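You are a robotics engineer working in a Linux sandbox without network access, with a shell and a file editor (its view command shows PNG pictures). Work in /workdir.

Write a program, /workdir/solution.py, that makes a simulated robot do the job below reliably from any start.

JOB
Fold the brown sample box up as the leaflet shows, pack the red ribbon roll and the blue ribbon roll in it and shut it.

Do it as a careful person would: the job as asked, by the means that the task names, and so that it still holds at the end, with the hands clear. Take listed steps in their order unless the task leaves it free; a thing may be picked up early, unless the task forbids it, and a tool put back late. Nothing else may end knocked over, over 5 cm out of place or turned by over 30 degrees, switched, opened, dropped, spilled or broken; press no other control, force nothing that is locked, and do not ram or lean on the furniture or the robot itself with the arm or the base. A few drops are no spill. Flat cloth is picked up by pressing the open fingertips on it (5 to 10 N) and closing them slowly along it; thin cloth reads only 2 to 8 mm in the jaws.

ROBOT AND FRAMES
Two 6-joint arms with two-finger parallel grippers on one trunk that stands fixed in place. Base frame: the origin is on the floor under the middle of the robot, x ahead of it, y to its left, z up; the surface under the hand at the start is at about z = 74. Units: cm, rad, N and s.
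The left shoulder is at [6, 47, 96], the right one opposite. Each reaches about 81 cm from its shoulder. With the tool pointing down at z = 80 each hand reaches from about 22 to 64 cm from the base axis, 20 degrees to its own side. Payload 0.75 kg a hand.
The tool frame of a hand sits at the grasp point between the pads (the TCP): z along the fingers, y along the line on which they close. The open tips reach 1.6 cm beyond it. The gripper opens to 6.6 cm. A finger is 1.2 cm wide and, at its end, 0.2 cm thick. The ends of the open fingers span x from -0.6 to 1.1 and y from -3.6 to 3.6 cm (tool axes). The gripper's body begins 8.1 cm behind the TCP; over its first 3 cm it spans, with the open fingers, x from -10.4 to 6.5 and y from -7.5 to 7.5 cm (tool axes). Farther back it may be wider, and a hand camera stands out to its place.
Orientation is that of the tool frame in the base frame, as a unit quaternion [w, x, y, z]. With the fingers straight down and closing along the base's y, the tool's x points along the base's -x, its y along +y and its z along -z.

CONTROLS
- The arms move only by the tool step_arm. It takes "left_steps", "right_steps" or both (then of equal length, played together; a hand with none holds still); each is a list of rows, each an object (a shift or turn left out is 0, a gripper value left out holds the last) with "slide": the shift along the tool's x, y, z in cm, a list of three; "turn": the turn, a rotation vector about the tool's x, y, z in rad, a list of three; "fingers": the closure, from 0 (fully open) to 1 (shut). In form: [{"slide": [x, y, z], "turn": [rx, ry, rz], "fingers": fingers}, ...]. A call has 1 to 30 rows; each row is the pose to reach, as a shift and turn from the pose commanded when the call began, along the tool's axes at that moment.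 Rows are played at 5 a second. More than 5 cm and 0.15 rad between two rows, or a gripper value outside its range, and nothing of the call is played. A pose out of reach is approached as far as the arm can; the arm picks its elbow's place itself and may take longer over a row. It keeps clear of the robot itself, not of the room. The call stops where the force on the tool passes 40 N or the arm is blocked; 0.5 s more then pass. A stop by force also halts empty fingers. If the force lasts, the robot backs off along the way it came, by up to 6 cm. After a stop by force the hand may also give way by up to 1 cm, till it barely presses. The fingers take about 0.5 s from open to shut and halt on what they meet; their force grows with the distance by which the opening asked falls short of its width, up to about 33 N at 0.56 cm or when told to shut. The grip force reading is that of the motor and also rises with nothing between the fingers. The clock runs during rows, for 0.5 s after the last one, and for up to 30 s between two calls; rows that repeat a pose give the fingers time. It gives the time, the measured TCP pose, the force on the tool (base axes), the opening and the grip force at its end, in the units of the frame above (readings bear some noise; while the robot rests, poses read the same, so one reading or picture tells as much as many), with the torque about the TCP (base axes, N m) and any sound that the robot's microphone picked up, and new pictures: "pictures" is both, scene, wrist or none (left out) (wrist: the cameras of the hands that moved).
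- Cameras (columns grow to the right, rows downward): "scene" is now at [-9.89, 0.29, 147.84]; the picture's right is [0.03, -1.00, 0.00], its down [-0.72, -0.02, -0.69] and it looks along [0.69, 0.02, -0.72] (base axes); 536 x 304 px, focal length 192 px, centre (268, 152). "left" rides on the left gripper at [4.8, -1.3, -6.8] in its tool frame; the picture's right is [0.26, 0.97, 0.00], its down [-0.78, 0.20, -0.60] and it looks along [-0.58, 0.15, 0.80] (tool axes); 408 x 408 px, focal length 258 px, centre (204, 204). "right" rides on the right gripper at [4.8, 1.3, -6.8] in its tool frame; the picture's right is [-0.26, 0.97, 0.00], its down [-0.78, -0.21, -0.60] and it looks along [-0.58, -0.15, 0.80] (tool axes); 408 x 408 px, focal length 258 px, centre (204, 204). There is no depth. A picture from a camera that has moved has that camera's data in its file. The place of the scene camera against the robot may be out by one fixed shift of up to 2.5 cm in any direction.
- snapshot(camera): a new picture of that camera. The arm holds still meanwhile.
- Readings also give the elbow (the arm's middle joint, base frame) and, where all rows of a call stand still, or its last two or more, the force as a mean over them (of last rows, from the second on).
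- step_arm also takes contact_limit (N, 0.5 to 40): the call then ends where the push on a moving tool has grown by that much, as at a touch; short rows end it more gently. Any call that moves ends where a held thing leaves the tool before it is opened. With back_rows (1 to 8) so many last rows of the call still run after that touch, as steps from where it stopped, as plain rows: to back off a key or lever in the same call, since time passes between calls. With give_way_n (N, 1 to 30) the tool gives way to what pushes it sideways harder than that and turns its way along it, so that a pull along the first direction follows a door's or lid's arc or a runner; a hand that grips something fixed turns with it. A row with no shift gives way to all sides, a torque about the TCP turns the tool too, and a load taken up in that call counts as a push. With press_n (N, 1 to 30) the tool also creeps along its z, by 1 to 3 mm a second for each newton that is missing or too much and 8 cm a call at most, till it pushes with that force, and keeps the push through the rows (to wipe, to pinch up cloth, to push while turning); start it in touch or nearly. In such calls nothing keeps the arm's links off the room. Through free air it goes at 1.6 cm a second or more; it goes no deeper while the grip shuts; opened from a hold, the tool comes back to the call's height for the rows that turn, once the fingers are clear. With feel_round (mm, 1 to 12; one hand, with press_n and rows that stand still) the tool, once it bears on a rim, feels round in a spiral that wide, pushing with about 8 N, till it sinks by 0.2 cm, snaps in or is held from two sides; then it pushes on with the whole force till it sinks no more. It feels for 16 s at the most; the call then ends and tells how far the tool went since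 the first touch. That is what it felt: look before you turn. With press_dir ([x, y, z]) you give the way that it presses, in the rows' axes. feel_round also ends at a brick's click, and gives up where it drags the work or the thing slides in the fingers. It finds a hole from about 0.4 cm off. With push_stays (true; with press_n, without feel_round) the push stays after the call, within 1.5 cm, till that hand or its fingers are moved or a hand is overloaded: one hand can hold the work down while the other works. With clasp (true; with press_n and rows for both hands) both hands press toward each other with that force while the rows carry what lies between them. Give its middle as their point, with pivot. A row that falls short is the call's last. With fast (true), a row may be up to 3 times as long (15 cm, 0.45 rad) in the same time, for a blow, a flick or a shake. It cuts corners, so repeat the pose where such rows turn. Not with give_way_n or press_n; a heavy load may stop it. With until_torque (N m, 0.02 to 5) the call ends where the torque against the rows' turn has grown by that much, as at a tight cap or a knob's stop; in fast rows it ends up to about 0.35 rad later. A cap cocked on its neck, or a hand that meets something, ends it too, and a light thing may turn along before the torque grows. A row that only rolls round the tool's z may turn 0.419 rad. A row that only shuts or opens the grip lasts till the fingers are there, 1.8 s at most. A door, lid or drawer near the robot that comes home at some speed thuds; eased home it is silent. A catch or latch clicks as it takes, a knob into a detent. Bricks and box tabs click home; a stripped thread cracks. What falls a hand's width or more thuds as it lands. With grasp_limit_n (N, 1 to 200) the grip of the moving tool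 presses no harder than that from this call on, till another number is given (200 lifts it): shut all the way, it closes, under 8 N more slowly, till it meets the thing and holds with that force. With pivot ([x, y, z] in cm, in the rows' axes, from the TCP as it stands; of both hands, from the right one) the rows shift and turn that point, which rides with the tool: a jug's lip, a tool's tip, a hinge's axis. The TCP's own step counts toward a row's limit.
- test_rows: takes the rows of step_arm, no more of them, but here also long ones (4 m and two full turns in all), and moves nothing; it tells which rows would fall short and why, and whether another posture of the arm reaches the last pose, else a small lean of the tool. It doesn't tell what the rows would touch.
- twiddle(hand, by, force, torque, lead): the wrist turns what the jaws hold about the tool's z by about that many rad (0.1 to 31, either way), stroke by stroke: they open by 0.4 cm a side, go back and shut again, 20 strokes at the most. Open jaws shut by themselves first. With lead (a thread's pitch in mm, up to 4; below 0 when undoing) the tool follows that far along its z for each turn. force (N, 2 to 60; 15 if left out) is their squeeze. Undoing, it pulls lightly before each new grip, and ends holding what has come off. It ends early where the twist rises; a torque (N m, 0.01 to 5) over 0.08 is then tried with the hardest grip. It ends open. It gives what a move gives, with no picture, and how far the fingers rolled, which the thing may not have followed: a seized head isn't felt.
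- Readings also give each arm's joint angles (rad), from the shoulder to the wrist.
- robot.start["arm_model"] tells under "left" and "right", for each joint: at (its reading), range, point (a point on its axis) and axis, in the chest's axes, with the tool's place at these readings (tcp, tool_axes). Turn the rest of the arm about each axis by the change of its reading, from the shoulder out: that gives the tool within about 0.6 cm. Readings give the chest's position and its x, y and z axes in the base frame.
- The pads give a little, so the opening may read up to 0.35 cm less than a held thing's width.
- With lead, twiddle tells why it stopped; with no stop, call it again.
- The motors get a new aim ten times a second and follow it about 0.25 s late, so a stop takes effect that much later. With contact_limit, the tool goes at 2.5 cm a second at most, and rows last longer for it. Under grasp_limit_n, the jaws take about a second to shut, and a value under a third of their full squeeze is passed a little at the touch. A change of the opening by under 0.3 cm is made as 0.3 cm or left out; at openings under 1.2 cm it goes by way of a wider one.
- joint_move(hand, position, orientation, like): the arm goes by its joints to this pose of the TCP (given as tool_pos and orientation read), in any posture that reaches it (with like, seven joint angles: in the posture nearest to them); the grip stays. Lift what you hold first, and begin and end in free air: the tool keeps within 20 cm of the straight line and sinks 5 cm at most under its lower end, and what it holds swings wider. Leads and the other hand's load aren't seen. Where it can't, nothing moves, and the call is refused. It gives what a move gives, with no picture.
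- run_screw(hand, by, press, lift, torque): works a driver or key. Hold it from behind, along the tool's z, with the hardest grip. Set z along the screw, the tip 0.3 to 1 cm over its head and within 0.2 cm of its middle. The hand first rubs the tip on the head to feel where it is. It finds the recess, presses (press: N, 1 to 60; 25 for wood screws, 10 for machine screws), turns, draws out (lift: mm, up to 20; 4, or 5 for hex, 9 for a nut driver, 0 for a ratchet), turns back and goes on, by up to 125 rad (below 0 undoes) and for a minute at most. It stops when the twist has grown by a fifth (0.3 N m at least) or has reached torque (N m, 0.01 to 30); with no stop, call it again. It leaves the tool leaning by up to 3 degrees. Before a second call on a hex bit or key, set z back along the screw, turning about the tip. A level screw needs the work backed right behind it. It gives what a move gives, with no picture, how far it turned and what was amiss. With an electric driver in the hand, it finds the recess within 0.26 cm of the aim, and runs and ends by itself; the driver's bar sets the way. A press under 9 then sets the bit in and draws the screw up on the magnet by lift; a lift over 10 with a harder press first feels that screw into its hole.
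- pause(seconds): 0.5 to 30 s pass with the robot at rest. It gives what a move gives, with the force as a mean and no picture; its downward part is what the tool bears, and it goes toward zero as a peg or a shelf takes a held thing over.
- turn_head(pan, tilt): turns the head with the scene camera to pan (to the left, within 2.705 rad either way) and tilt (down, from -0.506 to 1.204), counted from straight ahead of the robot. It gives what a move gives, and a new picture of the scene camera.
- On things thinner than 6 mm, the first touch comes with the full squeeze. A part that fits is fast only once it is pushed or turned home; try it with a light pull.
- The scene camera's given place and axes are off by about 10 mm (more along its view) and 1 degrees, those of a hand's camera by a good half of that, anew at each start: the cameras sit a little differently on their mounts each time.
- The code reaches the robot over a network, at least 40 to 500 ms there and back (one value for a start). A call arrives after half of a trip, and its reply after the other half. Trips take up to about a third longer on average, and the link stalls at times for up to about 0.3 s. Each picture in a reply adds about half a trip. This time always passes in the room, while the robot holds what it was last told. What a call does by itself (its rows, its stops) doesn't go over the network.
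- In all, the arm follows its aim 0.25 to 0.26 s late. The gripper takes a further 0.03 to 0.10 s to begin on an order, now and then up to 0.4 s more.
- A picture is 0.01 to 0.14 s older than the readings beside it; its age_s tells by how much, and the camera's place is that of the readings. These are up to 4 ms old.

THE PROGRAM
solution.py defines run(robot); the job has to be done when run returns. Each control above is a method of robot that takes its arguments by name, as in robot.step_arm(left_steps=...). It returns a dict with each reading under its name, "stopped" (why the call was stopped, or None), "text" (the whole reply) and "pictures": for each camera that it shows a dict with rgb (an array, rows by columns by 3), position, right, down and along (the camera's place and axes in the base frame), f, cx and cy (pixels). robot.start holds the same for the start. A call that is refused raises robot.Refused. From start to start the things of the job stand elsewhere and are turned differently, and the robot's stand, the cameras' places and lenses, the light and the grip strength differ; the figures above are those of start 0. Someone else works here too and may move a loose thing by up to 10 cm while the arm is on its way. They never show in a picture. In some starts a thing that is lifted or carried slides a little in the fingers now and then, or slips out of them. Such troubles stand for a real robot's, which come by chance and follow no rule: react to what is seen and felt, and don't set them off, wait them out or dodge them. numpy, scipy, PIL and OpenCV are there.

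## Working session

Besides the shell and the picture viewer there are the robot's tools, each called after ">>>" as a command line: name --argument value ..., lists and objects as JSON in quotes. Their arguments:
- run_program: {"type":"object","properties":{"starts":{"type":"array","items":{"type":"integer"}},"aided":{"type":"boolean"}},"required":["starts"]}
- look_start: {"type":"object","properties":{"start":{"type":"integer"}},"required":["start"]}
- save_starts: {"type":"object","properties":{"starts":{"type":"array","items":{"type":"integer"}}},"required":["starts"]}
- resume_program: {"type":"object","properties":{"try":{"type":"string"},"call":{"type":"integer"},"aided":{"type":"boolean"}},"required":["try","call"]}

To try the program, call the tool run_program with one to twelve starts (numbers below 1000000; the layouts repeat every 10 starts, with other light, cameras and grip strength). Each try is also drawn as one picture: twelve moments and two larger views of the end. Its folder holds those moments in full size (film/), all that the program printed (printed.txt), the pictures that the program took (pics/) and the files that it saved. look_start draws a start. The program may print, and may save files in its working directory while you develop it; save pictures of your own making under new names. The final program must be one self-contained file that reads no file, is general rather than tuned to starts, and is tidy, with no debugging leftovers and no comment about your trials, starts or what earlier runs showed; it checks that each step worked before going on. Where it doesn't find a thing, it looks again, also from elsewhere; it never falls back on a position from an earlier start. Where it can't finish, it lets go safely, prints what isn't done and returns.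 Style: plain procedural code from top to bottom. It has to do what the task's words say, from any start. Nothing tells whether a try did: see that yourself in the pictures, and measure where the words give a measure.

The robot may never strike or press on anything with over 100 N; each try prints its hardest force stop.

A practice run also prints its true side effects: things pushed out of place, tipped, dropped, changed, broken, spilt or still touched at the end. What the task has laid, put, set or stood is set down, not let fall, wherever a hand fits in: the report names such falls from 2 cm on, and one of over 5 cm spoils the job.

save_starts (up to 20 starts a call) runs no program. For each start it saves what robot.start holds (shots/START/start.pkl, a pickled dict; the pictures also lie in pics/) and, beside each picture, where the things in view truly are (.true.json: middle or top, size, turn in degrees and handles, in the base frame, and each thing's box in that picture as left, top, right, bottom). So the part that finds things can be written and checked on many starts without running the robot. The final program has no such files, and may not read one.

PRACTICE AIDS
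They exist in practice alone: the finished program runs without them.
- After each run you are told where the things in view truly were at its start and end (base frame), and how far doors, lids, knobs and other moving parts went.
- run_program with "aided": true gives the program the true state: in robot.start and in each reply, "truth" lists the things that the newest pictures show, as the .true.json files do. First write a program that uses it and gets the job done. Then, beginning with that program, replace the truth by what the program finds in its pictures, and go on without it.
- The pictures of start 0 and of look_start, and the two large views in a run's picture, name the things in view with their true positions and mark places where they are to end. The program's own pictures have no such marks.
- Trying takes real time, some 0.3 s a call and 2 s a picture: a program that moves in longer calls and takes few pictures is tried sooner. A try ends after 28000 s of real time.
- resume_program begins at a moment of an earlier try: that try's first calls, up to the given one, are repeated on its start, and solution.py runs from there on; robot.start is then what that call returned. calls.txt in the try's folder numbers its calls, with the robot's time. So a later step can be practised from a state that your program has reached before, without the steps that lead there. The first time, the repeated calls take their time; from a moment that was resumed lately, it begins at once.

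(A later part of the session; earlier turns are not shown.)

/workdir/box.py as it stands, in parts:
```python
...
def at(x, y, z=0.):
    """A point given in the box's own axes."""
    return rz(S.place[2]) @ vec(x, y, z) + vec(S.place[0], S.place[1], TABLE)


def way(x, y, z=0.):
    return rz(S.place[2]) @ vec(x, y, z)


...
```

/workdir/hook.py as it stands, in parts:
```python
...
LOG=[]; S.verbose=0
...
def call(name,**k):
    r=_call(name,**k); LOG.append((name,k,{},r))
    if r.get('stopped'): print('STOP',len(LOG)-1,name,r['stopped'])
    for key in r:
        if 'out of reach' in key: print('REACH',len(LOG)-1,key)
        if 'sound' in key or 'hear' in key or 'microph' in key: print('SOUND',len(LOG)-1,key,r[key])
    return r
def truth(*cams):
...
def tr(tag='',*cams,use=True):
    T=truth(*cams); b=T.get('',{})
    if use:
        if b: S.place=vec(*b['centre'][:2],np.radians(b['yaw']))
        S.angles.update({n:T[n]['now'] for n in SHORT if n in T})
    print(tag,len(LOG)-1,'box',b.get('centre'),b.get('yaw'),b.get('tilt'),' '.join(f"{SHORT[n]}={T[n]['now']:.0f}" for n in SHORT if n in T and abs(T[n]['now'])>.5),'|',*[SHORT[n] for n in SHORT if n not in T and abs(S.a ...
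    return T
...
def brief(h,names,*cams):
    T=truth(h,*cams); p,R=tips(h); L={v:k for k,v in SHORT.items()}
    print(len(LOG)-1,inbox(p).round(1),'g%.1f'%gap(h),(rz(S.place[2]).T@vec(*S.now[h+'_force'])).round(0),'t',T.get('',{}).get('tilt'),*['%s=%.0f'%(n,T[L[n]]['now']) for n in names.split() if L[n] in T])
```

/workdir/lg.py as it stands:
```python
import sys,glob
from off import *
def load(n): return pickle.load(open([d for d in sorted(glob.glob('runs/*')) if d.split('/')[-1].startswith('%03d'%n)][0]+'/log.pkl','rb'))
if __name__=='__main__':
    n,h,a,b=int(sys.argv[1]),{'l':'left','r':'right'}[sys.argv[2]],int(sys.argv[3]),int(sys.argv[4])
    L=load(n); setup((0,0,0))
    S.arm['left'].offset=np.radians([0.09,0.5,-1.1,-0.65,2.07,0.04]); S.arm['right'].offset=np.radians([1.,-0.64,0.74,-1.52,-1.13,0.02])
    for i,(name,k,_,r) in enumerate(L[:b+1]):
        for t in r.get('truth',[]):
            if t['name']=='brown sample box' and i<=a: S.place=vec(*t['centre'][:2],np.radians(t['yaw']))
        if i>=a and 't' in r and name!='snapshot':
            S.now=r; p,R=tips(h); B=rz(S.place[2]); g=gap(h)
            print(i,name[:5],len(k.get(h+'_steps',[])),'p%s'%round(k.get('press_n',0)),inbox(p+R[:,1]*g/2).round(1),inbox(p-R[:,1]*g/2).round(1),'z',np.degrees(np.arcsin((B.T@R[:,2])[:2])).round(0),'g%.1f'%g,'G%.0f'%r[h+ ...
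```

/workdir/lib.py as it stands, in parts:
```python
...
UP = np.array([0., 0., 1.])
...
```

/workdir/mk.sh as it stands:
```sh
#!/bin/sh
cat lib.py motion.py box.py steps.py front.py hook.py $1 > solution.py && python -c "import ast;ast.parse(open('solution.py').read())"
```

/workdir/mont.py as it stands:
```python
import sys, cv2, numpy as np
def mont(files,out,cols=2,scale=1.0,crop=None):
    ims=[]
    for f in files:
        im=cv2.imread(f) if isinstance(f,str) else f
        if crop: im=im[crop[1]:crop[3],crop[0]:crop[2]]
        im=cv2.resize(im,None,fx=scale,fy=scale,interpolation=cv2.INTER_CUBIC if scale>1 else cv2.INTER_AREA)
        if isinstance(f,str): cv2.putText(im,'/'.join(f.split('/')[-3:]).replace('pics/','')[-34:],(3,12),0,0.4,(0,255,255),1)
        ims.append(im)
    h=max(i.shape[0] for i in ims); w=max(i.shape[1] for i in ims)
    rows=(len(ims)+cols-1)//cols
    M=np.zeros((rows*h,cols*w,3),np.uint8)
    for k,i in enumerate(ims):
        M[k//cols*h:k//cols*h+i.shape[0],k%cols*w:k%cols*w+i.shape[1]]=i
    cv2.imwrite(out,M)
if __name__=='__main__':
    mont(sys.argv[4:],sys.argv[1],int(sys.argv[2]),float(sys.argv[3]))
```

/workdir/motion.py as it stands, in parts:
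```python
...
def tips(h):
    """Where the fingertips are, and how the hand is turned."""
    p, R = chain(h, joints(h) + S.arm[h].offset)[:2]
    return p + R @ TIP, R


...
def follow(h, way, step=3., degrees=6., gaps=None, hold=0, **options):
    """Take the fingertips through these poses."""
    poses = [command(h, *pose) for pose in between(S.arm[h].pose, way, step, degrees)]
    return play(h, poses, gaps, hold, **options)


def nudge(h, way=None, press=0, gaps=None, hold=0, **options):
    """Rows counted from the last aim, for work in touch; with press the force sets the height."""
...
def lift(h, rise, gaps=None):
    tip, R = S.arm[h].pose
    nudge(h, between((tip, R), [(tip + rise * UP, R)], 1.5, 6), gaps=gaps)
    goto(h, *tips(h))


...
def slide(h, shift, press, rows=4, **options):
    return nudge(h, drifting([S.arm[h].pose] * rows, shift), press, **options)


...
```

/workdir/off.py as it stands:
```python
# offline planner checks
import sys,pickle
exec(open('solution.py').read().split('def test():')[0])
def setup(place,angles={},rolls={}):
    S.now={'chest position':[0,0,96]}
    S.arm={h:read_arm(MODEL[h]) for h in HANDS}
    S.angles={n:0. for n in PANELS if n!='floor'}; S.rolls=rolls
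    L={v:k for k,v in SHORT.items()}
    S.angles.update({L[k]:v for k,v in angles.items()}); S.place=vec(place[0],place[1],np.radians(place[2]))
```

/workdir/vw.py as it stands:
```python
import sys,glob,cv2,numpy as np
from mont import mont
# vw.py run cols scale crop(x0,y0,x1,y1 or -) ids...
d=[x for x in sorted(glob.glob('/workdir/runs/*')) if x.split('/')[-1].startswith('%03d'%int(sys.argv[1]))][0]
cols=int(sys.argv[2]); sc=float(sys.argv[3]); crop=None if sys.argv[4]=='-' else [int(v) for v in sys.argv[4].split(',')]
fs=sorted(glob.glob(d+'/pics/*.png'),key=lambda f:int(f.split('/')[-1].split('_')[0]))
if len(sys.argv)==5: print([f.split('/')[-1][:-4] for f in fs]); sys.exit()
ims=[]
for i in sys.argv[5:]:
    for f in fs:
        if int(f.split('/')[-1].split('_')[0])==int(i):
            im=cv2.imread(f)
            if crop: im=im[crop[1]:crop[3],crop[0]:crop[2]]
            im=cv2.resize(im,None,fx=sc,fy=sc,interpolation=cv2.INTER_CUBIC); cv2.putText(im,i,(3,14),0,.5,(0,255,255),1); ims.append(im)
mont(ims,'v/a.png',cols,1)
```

>>> resume_program --try "054_start1" --call 580 --aided true

```text
start 1: the program ran to its end; ended at 882 s after 28 calls; force stops 0; side effects: wj box inner is still touched; wj box roll is still touched; picture: runs/055_start1/film.png
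truly, at the start (base frame, cm): brown sample box middle [45.9, 3.9, 74.1], turned -178.0 degrees; ribbon roll middle [35.3, 30.0, 74.9], turned -91.0 degrees; brown sample box inside top [45.9, 3.8, 74.3], turned -178.0 degrees; ribbon roll middle [47.2, 32.2, 74.9], turned -73.0 degrees; brown sample box right front ear middle [35.4, 14.3, 74.1], turned to -0.0 degrees (shut 90.0, open 0.0); brown sample box inner wall middle [45.3, 20.1, 74.1], turned to 0.0 degrees (shut 90.0, open 0.0); brown sample box wall top middle [45.4, 17.3, 74.1], turned to -0.0 degrees (shut 90.0, open 0.0); brown sample box front wall middle [45.5, 14.6, 74.1], turned to -0.0 degrees (shut 90.0, open 0.0); brown sample box lid flap middle [47.2, -26.4, 74.1], turned to 0.0 degrees (shut 90.0, open 0.0); brown sample box right side middle [35.8, 3.5, 74.1], turned to -0.0 degrees (shut 90.0, open 0.0); brown sample box left front ear middle [55.6, 15.1, 74.1], turned to -0.0 degrees (shut 90.0, open 0.0); loom cam middle [45.8, -99.5, 74.6], turned 25.0 degrees
truly, at the end (base frame, cm): brown sample box middle [38.5, -2.9, 74.1], turned -178.0 degrees; ribbon roll middle [35.3, 30.0, 74.9], turned -91.0 degrees; brown sample box inside top [38.5, -3.0, 74.3], turned -178.0 degrees; ribbon roll middle [47.2, 32.2, 74.9], turned -73.0 degrees; brown sample box right front ear middle [33.5, 4.9, 76.7], turned to 89.5 degrees (shut 90.0, open 0.0); brown sample box wall top middle [38.2, 5.1, 79.1], turned to 76.6 degrees (shut 90.0, open 0.0); brown sample box front wall middle [38.2, 5.4, 76.6], turned to 88.3 degrees (shut 90.0, open 0.0); brown sample box inner wall middle [38.3, 3.8, 77.0], turned to 81.5 degrees (shut 90.0, open 0.0); brown sample box left side middle [46.2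, -2.6, 76.6], turned to 88.1 degrees (shut 90.0, open 0.0); brown sample box right side middle [30.8, -3.1, 76.6], turned to 89.0 degrees (shut 90.0, open 0.0); brown sample box left back ear middle [43.7, -11.0, 76.7], turned to 81.0 degrees (shut 90.0, open 0.0); brown sample box back wall middle [38.8, -13.5, 74.1], turned to 0.0 degrees (shut 90.0, open 0.0); brown sample box lid middle [39.0, -23.6, 74.2], turned to -0.0 degrees (shut 90.0, open 0.0); brown sample box left lid wing middle [48.1, -23.6, 74.2], turned to 0.1 degrees (shut 90.0, open 0.0); brown sample box right lid wing middle [30.0, -24.1, 74.2], turned to 0.1 degrees (shut 90.0, open 0.0); box leaflet middle [75.4, 0.4, 87.3], turned -85.0 degrees
truly, parts that move: brown sample box right front ear turns from 90 (shut) to 0 (open) degrees: -0 at the start, -0 to 91.1 on the way, 89.5 at the end; brown sample box inner wall turns from 90 (shut) to 0 (open) degrees: 0 at the start, 0 to 122.1 on the way, 81.5 at the end; brown sample box wall top turns from 90 (shut) to 0 (open) degrees: -0 at the start, -0 to 87 on the way, 76.6 at the end; brown sample box front wall turns from 90 (shut) to 0 (open) degrees: -0 at the start, -0 to 90.6 on the way, 88.3 at the end; brown sample box lid flap turns from 90 (shut) to 0 (open) degrees: 0 at the start, 0 to 0 on the way, 0 at the end; brown sample box right side turns from 90 (shut) to 0 (open) degrees: -0 at the start, -0 to 89 on the way, 89 at the end; brown sample box left front ear turns from 90 (shut) to 0 (open) degrees: -0 at the start, -0 to 91.1 on the way, 89.5 at the end; brown sample box back wall turns from 90 (shut) to 0 (open) degrees: 0.3 at the start, -1.1 to 0.4 on the way, 0 at the end
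start 3 box [38.7, -2.3, 74.2] -178.0 0 LS=89 RS=89 RFE=90 LBE=81 RBE=82 FW=89 WT=86 IW=77 |
7 [-4.3 -9.   5.8] g0.0 [ 8.  5. 32.] t 0 FW=89 WT=87 IW=77 LS=89 RS=89
11 [ 2.5 -7.5  2.8] g1.6 [-1. -2.  0.] t 0 FW=89 WT=87 IW=76 LS=89 RS=89
15 [ 2.5 -7.5  2.8] g1.6 [-0. -1.  0.] t 0 FW=89 WT=87 IW=76 LS=89 RS=89
19 [ 2.5 -7.5  2.8] g1.6 [-1. -1.  1.] t 0 FW=89 WT=86 IW=79 LS=89 RS=89
23 [ 2.6 -7.4  2.8] g3.0 [ 0. -0.  0.] t 0 FW=89 WT=87 IW=77 LS=89 RS=89
28 [ 2.6 -7.3  2.8] g3.0 [-0.  1.  1.] t 0 FW=88 WT=77 IW=82 LS=88 RS=89
```

```bash
cd /workdir && cat > x5.py <<'E'
N='FW WT IW LS RS'
def test():
    tr('start','left','right','scene')
    h='left'; H='right'
    nudge(h,gaps=0,hold=5,grasp_limit_n=200)
    brief(h,N,'scene',H)
    nudge(h,gaps=0,hold=5,grasp_limit_n=5)
    brief(h,N,'scene',H)
    tip,R=tips(H); follow(H,[(at(-4.3,-9.2,6.9),R)],1.5)
    aim = tips(H)[0]
    for force in (5, 12, 19, 26):
        slide(H, (aim - tips(H)[0]) * (1.3, 1.3, 0) + .25 * way(0, 1) * (force > 5), force, 3, hold=2 + 4 * (force == 5))
        brief(H, N, 'scene', h)
    nudge(h,gaps=3,hold=2)
    brief(h,N,'scene',H)
    lift(H,6)
    brief(h,N,'scene',H)
    lift(h,7)
    brief(h,N,'scene',H)
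E
./mk.sh x5.py
```

```text
(no output)
```

>>> resume_program --try "055_start1" --call 605 --aided true

```text
start 1: the program ran to its end; ended at 911 s after 42 calls; force stops 0; side effects: none; picture: runs/056_start1/film.png
truly, at the start (base frame, cm): brown sample box middle [45.9, 3.9, 74.1], turned -178.0 degrees; ribbon roll middle [35.3, 30.0, 74.9], turned -91.0 degrees; brown sample box inside top [45.9, 3.8, 74.3], turned -178.0 degrees; ribbon roll middle [47.2, 32.2, 74.9], turned -73.0 degrees; brown sample box right front ear middle [35.4, 14.3, 74.1], turned to -0.0 degrees (shut 90.0, open 0.0); brown sample box inner wall middle [45.3, 20.1, 74.1], turned to 0.0 degrees (shut 90.0, open 0.0); brown sample box wall top middle [45.4, 17.3, 74.1], turned to -0.0 degrees (shut 90.0, open 0.0); brown sample box front wall middle [45.5, 14.6, 74.1], turned to -0.0 degrees (shut 90.0, open 0.0); brown sample box lid flap middle [47.2, -26.4, 74.1], turned to 0.0 degrees (shut 90.0, open 0.0); brown sample box right side middle [35.8, 3.5, 74.1], turned to -0.0 degrees (shut 90.0, open 0.0); brown sample box left front ear middle [55.6, 15.1, 74.1], turned to -0.0 degrees (shut 90.0, open 0.0); loom cam middle [45.8, -99.5, 74.6], turned 25.0 degrees
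truly, at the end (base frame, cm): brown sample box middle [39.0, -3.1, 74.1], turned -175.0 degrees; ribbon roll middle [35.3, 30.0, 74.9], turned -91.0 degrees; brown sample box inside top [39.0, -3.3, 74.3], turned -175.0 degrees; ribbon roll middle [47.2, 32.2, 74.9], turned -73.0 degrees; brown sample box wall top middle [38.2, 4.7, 79.1], turned to 81.8 degrees (shut 90.0, open 0.0); brown sample box inner wall middle [38.3, 4.3, 76.7], turned to 97.3 degrees (shut 90.0, open 0.0); brown sample box front wall middle [38.2, 5.0, 76.6], turned to 89.5 degrees (shut 90.0, open 0.0); brown sample box left side middle [46.6, -2.4, 76.6], turned to 88.8 degrees (shut 90.0, open 0.0); brown sample box right side middle [31.3, -3.9, 76.6], turned to 88.8 degrees (shut 90.0, open 0.0); brown sample box left back ear middle [44.7, -10.9, 76.7], turned to 80.7 degrees (shut 90.0, open 0.0); brown sample box back wall middle [40.0, -13.7, 74.1], turned to -0.0 degrees (shut 90.0, open 0.0); brown sample box lid middle [40.9, -23.8, 74.1], turned to -0.0 degrees (shut 90.0, open 0.0); brown sample box left lid wing middle [50.0, -23.2, 74.2], turned to 0.1 degrees (shut 90.0, open 0.0); brown sample box right lid wing middle [31.9, -24.9, 74.2], turned to 0.1 degrees (shut 90.0, open 0.0); box leaflet middle [75.4, 0.4, 87.3], turned -85.0 degrees; brown sample box lid flap middle [41.8, -33.4, 74.2], turned to 0.0 degrees (shut 90.0, open 0.0)
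truly, parts that move: brown sample box right front ear turns from 90 (shut) to 0 (open) degrees: -0 at the start, -0 to 89.6 on the way, 89.6 at the end; brown sample box inner wall turns from 90 (shut) to 0 (open) degrees: 0 at the start, 0 to 106.5 on the way, 97.3 at the end; brown sample box wall top turns from 90 (shut) to 0 (open) degrees: -0 at the start, -0 to 87 on the way, 81.8 at the end; brown sample box front wall turns from 90 (shut) to 0 (open) degrees: -0 at the start, -0 to 90 on the way, 89.5 at the end; brown sample box lid flap turns from 90 (shut) to 0 (open) degrees: 0 at the start, 0 to 0 on the way, 0 at the end; brown sample box right side turns from 90 (shut) to 0 (open) degrees: -0 at the start, -0 to 89 on the way, 88.8 at the end; brown sample box left front ear turns from 90 (shut) to 0 (open) degrees: -0 at the start, -0 to -0 on the way, -0 at the end; brown sample box left side turns from 90 (shut) to 0 (open) degrees: 88.9 at the start, 88.2 to 89 on the way, 88.8 at the end
start 3 box [38.5, -2.9, 74.1] -178.0 0 LS=88 RS=89 RFE=90 LBE=81 FW=88 WT=77 IW=82 |
7 [ 2.5 -7.9  2.8] g0.8 [ 2. -3.  0.] t 3 FW=90 WT=74 IW=106 LS=89 RS=89
11 [ 2.5 -7.9  2.8] g0.9 [ 2. -2. -0.] t 2 FW=90 WT=74 IW=106 LS=88 RS=89
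16 [-5.5 -9.8  8.5] g0.0 [6. 5. 9.] t 0 FW=90 WT=74 IW=106 LS=88 RS=89
20 [-4.6 -9.1  6.3] g0.0 [1. 1. 3.] t 0 FW=90 WT=74 IW=106 LS=88 RS=89
24 [-5.  -9.8  5.8] g0.0 [10. 11. 17.] t 4 FW=90 WT=78 IW=102 LS=89 RS=89
28 [-5.1 -9.8  5.8] g0.0 [ 9.  9. 25.] t 2 FW=90 WT=80 IW=100 LS=89 RS=89
32 [ 2.5 -8.   2.8] g3.0 [ 1. -4.  1.] t 2 FW=89 WT=82 IW=98 LS=89 RS=89
37 [ 2.5 -8.   2.8] g3.0 [ 1. -2.  1.] t 0 FW=90 WT=82 IW=97 LS=89 RS=89
42 [ 2.8 -8.4  8.9] g3.0 [ 0.  1. -5.] t 0 FW=90 WT=82 IW=97 LS=89 RS=89
```

```bash
cd /workdir; python - <<'E'
from lg import *
import re
for n in (54,55,56):
    L=load(n); keys=set()
    for i,(name,k,_,r) in enumerate(L):
        keys|=set(r)
        t=r.get('text','')
        if re.search('click|sound|thud|heard',t): print(n,i,name,[l for l in t.split('\n') if re.search('click|sound|thud|heard',l)])
print(keys)
E
tail -1 runs/056_start1/calls.txt; python vw.py 56 1 1 - | tail -c 100
```

```text
{'arm_model', 'left_force', 'chest axes', "left joints allow a turn about the tool's z of", 'right_grip_force', 'left_tool_pos', 'head pan, tilt', 'right_force', 'right_finger_gap', 'chest position', 'right_elbow', 'left_moment', "right joints allow a turn about the tool's z of", 'left_elbow', 'right_moment', 't', 'truth', 'stopped', 'left_mean force', 'text', 'left_orientation', 'right_mean force', 'left_joint angles', 'right_tool_pos', 'taken', 'stops so far', 'left_grip_force', 'right_joint angles', 'left_finger_gap', 'right_orientation', 'pictures'}
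647 910.8 s snapshot
02_scene', '703_right', '706_left', '707_scene', '708_right', '711_left', '712_scene', '713_right']
```

```bash
cd /workdir && python vw.py 56 2 1.3 - 711 713
```

```text
(no output)
```

View /workdir/v/a.png

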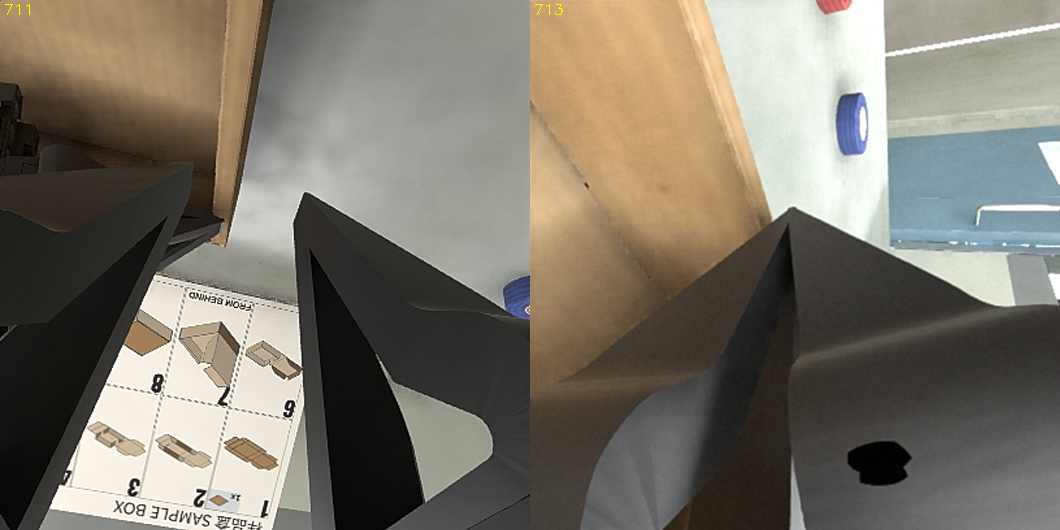

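```bash
cd /workdir && python - <<'E'
s=open('hook.py').read()
s=s.replace("        if 'sound' in key or 'hear' in key or 'microph' in key: print('SOUND',len(LOG)-1,key,r[key])\n","    for l in r.get('text','').split('\\n'):\n        if re.search('click|sound|thud|heard',l): print('SOUND',len(LOG)-1,l)\n")
open('hook.py','w').write(s)
E
cat > x5.py <<'E'
N='FW WT IW LS RS'
def test():
    tr('start','left','right','scene')
    h='left'; H='right'
    tip,R=tips(h); follow(h,[(tip+6*UP+way(6,-8),R)])
    tip,R=tips(H); follow(H,[(at(0,-9.,9),R),(at(0,-9.,6.7),R)],1.5)
    aim = tips(H)[0]
    for force in (5, 12, 19, 26,28):
        slide(H, (aim - tips(H)[0]) * (1.3, 1.3, 0) + .25 * way(0, 1) * (force > 5), force, 3, hold=2 + 4 * (force == 5))
        brief(H, N, 'scene', h)
    slide(H,-.5*way(0,1),5,3,hold=2)
    lift(H,6)
    brief(H,N,'scene',h)
E
./mk.sh x5.py
```

```text
(no output)
```

>>> resume_program --try "056_start1" --call 647 --aided true

```text
start 1: the program ran to its end; ended at 936 s after 31 calls; force stops 0; side effects: none; picture: runs/057_start1/film.png
truly, at the start (base frame, cm): brown sample box middle [45.9, 3.9, 74.1], turned -178.0 degrees; ribbon roll middle [35.3, 30.0, 74.9], turned -91.0 degrees; brown sample box inside top [45.9, 3.8, 74.3], turned -178.0 degrees; ribbon roll middle [47.2, 32.2, 74.9], turned -73.0 degrees; brown sample box right front ear middle [35.4, 14.3, 74.1], turned to -0.0 degrees (shut 90.0, open 0.0); brown sample box inner wall middle [45.3, 20.1, 74.1], turned to 0.0 degrees (shut 90.0, open 0.0); brown sample box wall top middle [45.4, 17.3, 74.1], turned to -0.0 degrees (shut 90.0, open 0.0); brown sample box front wall middle [45.5, 14.6, 74.1], turned to -0.0 degrees (shut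 90.0, open 0.0); brown sample box lid flap middle [47.2, -26.4, 74.1], turned to 0.0 degrees (shut 90.0, open 0.0); brown sample box right side middle [35.8, 3.5, 74.1], turned to -0.0 degrees (shut 90.0, open 0.0); brown sample box left front ear middle [55.6, 15.1, 74.1], turned to -0.0 degrees (shut 90.0, open 0.0); loom cam middle [45.8, -99.5, 74.6], turned 25.0 degrees
truly, at the end (base frame, cm): brown sample box middle [38.3, -4.7, 74.1], turned -175.0 degrees; ribbon roll middle [35.3, 30.0, 74.9], turned -91.0 degrees; brown sample box inside top [38.3, -4.9, 74.3], turned -175.0 degrees; ribbon roll middle [47.2, 32.2, 74.9], turned -73.0 degrees; brown sample box wall top middle [37.6, 3.1, 79.1], turned to 88.4 degrees (shut 90.0, open 0.0); brown sample box inner wall middle [37.6, 2.7, 76.6], turned to 90.7 degrees (shut 90.0, open 0.0); brown sample box front wall middle [37.5, 3.5, 76.6], turned to 89.4 degrees (shut 90.0, open 0.0); brown sample box left side middle [45.9, -4.0, 76.6], turned to 89.2 degrees (shut 90.0, open 0.0); brown sample box right side middle [30.6, -5.4, 76.6], turned to 89.2 degrees (shut 90.0, open 0.0); brown sample box back wall middle [39.2, -15.3, 74.2], turned to 0.0 degrees (shut 90.0, open 0.0); brown sample box lid middle [40.1, -25.3, 74.2], turned to -0.0 degrees (shut 90.0, open 0.0); brown sample box left lid wing middle [49.2, -24.8, 74.2], turned to 0.1 degrees (shut 90.0, open 0.0); brown sample box right lid wing middle [31.1, -26.5, 74.2], turned to 0.1 degrees (shut 90.0, open 0.0); box leaflet middle [75.4, 0.4, 87.3], turned -85.0 degrees; brown sample box lid flap middle [41.0, -34.9, 74.2], turned to 0.1 degrees (shut 90.0, open 0.0)
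truly, parts that move: brown sample box right front ear turns from 90 (shut) to 0 (open) degrees: -0 at the start, -0 to 89.6 on the way, 89.6 at the end; brown sample box inner wall turns from 90 (shut) to 0 (open) degrees: 0 at the start, 0 to 106.5 on the way, 90.7 at the end; brown sample box wall top turns from 90 (shut) to 0 (open) degrees: -0 at the start, -0 to 89.3 on the way, 88.4 at the end; brown sample box front wall turns from 90 (shut) to 0 (open) degrees: -0 at the start, -0 to 90.6 on the way, 89.4 at the end; brown sample box lid flap turns from 90 (shut) to 0 (open) degrees: 0 at the start, 0 to 0.1 on the way, 0.1 at the end; brown sample box right side turns from 90 (shut) to 0 (open) degrees: -0 at the start, -0 to 89.2 on the way, 89.2 at the end; brown sample box left front ear turns from 90 (shut) to 0 (open) degrees: -0 at the start, -0 to -0 on the way, -0 at the end; brown sample box left side turns from 90 (shut) to 0 (open) degrees: 88.2 at the start, 88.2 to 89.2 on the way, 89.2 at the end
start 3 box [39.0, -3.1, 74.1] -175.0 0 LS=89 RS=89 LBE=81 FW=90 WT=82 IW=97 |
9 [-0.5 -9.4  5.8] g0.0 [5. 5. 7.] t 0 FW=90 WT=82 IW=97 LS=89 RS=89
13 [-0.5 -9.5  5.9] g0.0 [ 5.  4. 13.] t 1 FW=90 WT=82 IW=97 LS=89 RS=89
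17 [-0.6 -9.4  5.9] g0.0 [ 3.  2. 18.] t 0 FW=90 WT=82 IW=97 LS=89 RS=89
21 [-0.5 -9.5  6. ] g0.0 [ 6.  4. 27.] t 0 FW=90 WT=88 IW=92 LS=89 RS=89
25 [-0.5 -9.3  6. ] g0.0 [ 5.  1. 35.] t 0 FW=89 WT=88 IW=91 LS=89 RS=89
31 [ 0.8 -7.4  7.9] g0.0 [-4. -5. -4.] t 0 FW=89 WT=88 IW=91 LS=89 RS=89
```

```bash
cd /workdir; python - <<'E'
from lg import *
L=load(57); print(L[18][3]['text'][:1500]); print(L[18][3].get('taken'))
E
grep -il "click" runs/05[4-7]*/*.txt; ls start0 start0/pics pics | head -30
```

```text
t: 926.4
left_tool_pos: [27.98, 12.53, 91.74]
left_orientation: [0.25, -0.013, 0.967, -0.04]
left_force: [1.8, -3.6, -0.8]
left_mean force: [2.18, -3.95, -1.52]
left_moment: [0.02, 0.01, -0.07]
left_finger_gap: 3.02
left_grip_force: 0.0
left_joint angles: [1.215, 0.131, 0.0, 1.997, -0.611, 0.85, 1.613]
left_elbow: [9.42, 37.8, 125.01]
right_tool_pos: [40.28, 4.5, 80.72]
right_orientation: [0.034, -0.028, 0.775, 0.63]
right_force: [-5.4, -4.4, 27.2]
right_mean force: [-1.9, -1.01, 24.23]
right_moment: [-0.4, 0.33, -0.08]
right_finger_gap: 0.0
right_grip_force: 3.4
right_joint angles: [0.756, 0.96, 0.0, 1.513, 2.101, 0.948, -1.084]
right_elbow: [26.41, -27.78, 108.28]
right joints allow a turn about the tool's z of: [4.014, -1.92]
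chest position: [-0.02, 0.0, 95.98]
chest axes: [[1.0, 0.0, 0.0003], [0.0, 1.0, 0.0001], [-0.0003, -0.0001, 1.0]]
head pan, tilt: [0.03, 0.915]
stops so far: 4, the hardest at 40 N
None
pics:

start0:
pics

start0/pics:
000_left.json
000_left.png
000_right.json
000_right.png
000_scene.json
000_scene.png
```

```bash
cd /workdir && sed -n '/^def test/,$p' runs/032_start1/solution.py; grep -v "^truly" runs/032_start1/printed.txt | cut -c1-150 | tail -22
```

```text
def test():
    tr('start'); park('left'); park('right'); tr('start')
    drag('right',42,-14)
    up('left side',68,135)
    up('right side',68,135)
    up('right lid wing',92,168)
   open t-0.1 g6.10/1 F9/-6/1 M-0.30 in -1.94
   208 box [42.7, -11.8, 74.2] -174.0 0 LS=75 RS=78 RFE=-1 LBE=-1 RBE=-1 RW=17 | LFE
stroke right lid wing 1.5 right (0, 0, 1) a 2.0
   pinch t0.6 g5.47/13 F27/10/-1 M-0.76 in -1.71
   slid 0 t1.0 g5.47/12 F25/16/-1 M-0.66 in -2.23
   rolled t38.2 g4.20/11 F25/16/1 M0.03 in -2.67
   open t-0.1 g6.60/0 F11/-5/-0 M-0.43 in -2.21
   225 box [43.7, -11.6, 74.2] -173.0 0 LS=75 RS=78 RFE=-1 LBE=-1 RBE=-1 RW=40 | LFE
stroke right lid wing 1.5 right (0, 0, 1) a 2.7
   pinch t-1.1 g3.42/4 F20/2/-2 M-0.40 in -2.54
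   slid 2 t0.9 g2.75/11 F24/14/-1 M-0.75 in -3.37
   rolled t37.5 g1.55/0 F26/16/0 M-0.12 in -4.05
   open t-0.5 g6.60/2 F10/-7/1 M-0.36 in -3.41
   244 box [44.5, -11.6, 74.2] -174.0 0 LS=75 RS=78 RFE=-1 LBE=-1 RBE=-1 RW=84 | LFE
stroke right lid wing 1.5 right (0, 0, 1) a 4.7
   pinch t0.2 g4.60/12 F26/14/-1 M-1.19 in -4.70
   slid 0 t0.2 g4.60/12 F26/15/-1 M-1.05 in -5.49
   rolled t36.9 g2.75/0 F27/14/-0 M-0.24 in -5.76
   over t16.8 g2.00/0 F30/7/2 M0.37 in -5.87
      167.1 [15.72  2.12]
   open t-0.7 g6.00/2 F8/-7/1 M-0.30 in -4.84
   262 box [44.6, -12.0, 74.2] -175.0 0 LS=75 RS=78 RFE=-1 LBE=-1 RBE=-1 RW=99 | LFE
```

```bash
cd /workdir && wc -l *.py && cat mk.sh
```

```text
    23 an.py
    75 ba.py
    99 box.py
    23 cal.py
   205 dev.py
    19 e1.py
    23 e2.py
    13 e3.py
     8 e4.py
    33 e5.py
    31 e6.py
    17 e7.py
    55 fing.py
   216 front.py
    53 hook.py
    28 k1.py
    13 lg.py
   155 lib.py
    17 mont.py
   145 motion.py
     6 o1.py
    12 o2.py
     9 off.py
   906 solution.py
   225 steps.py
    18 t1.py
    16 top.py
    12 top2.py
    19 tru.py
    15 vw.py
     5 x1.py
    53 x2.py
    16 x3.py
    10 x4.py
    13 x5.py
    10 x6.py
    13 x7.py
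  2609 total
#!/bin/sh
cat lib.py motion.py box.py steps.py front.py hook.py $1 > solution.py && python -c "import ast;ast.parse(open('solution.py').read())"
```

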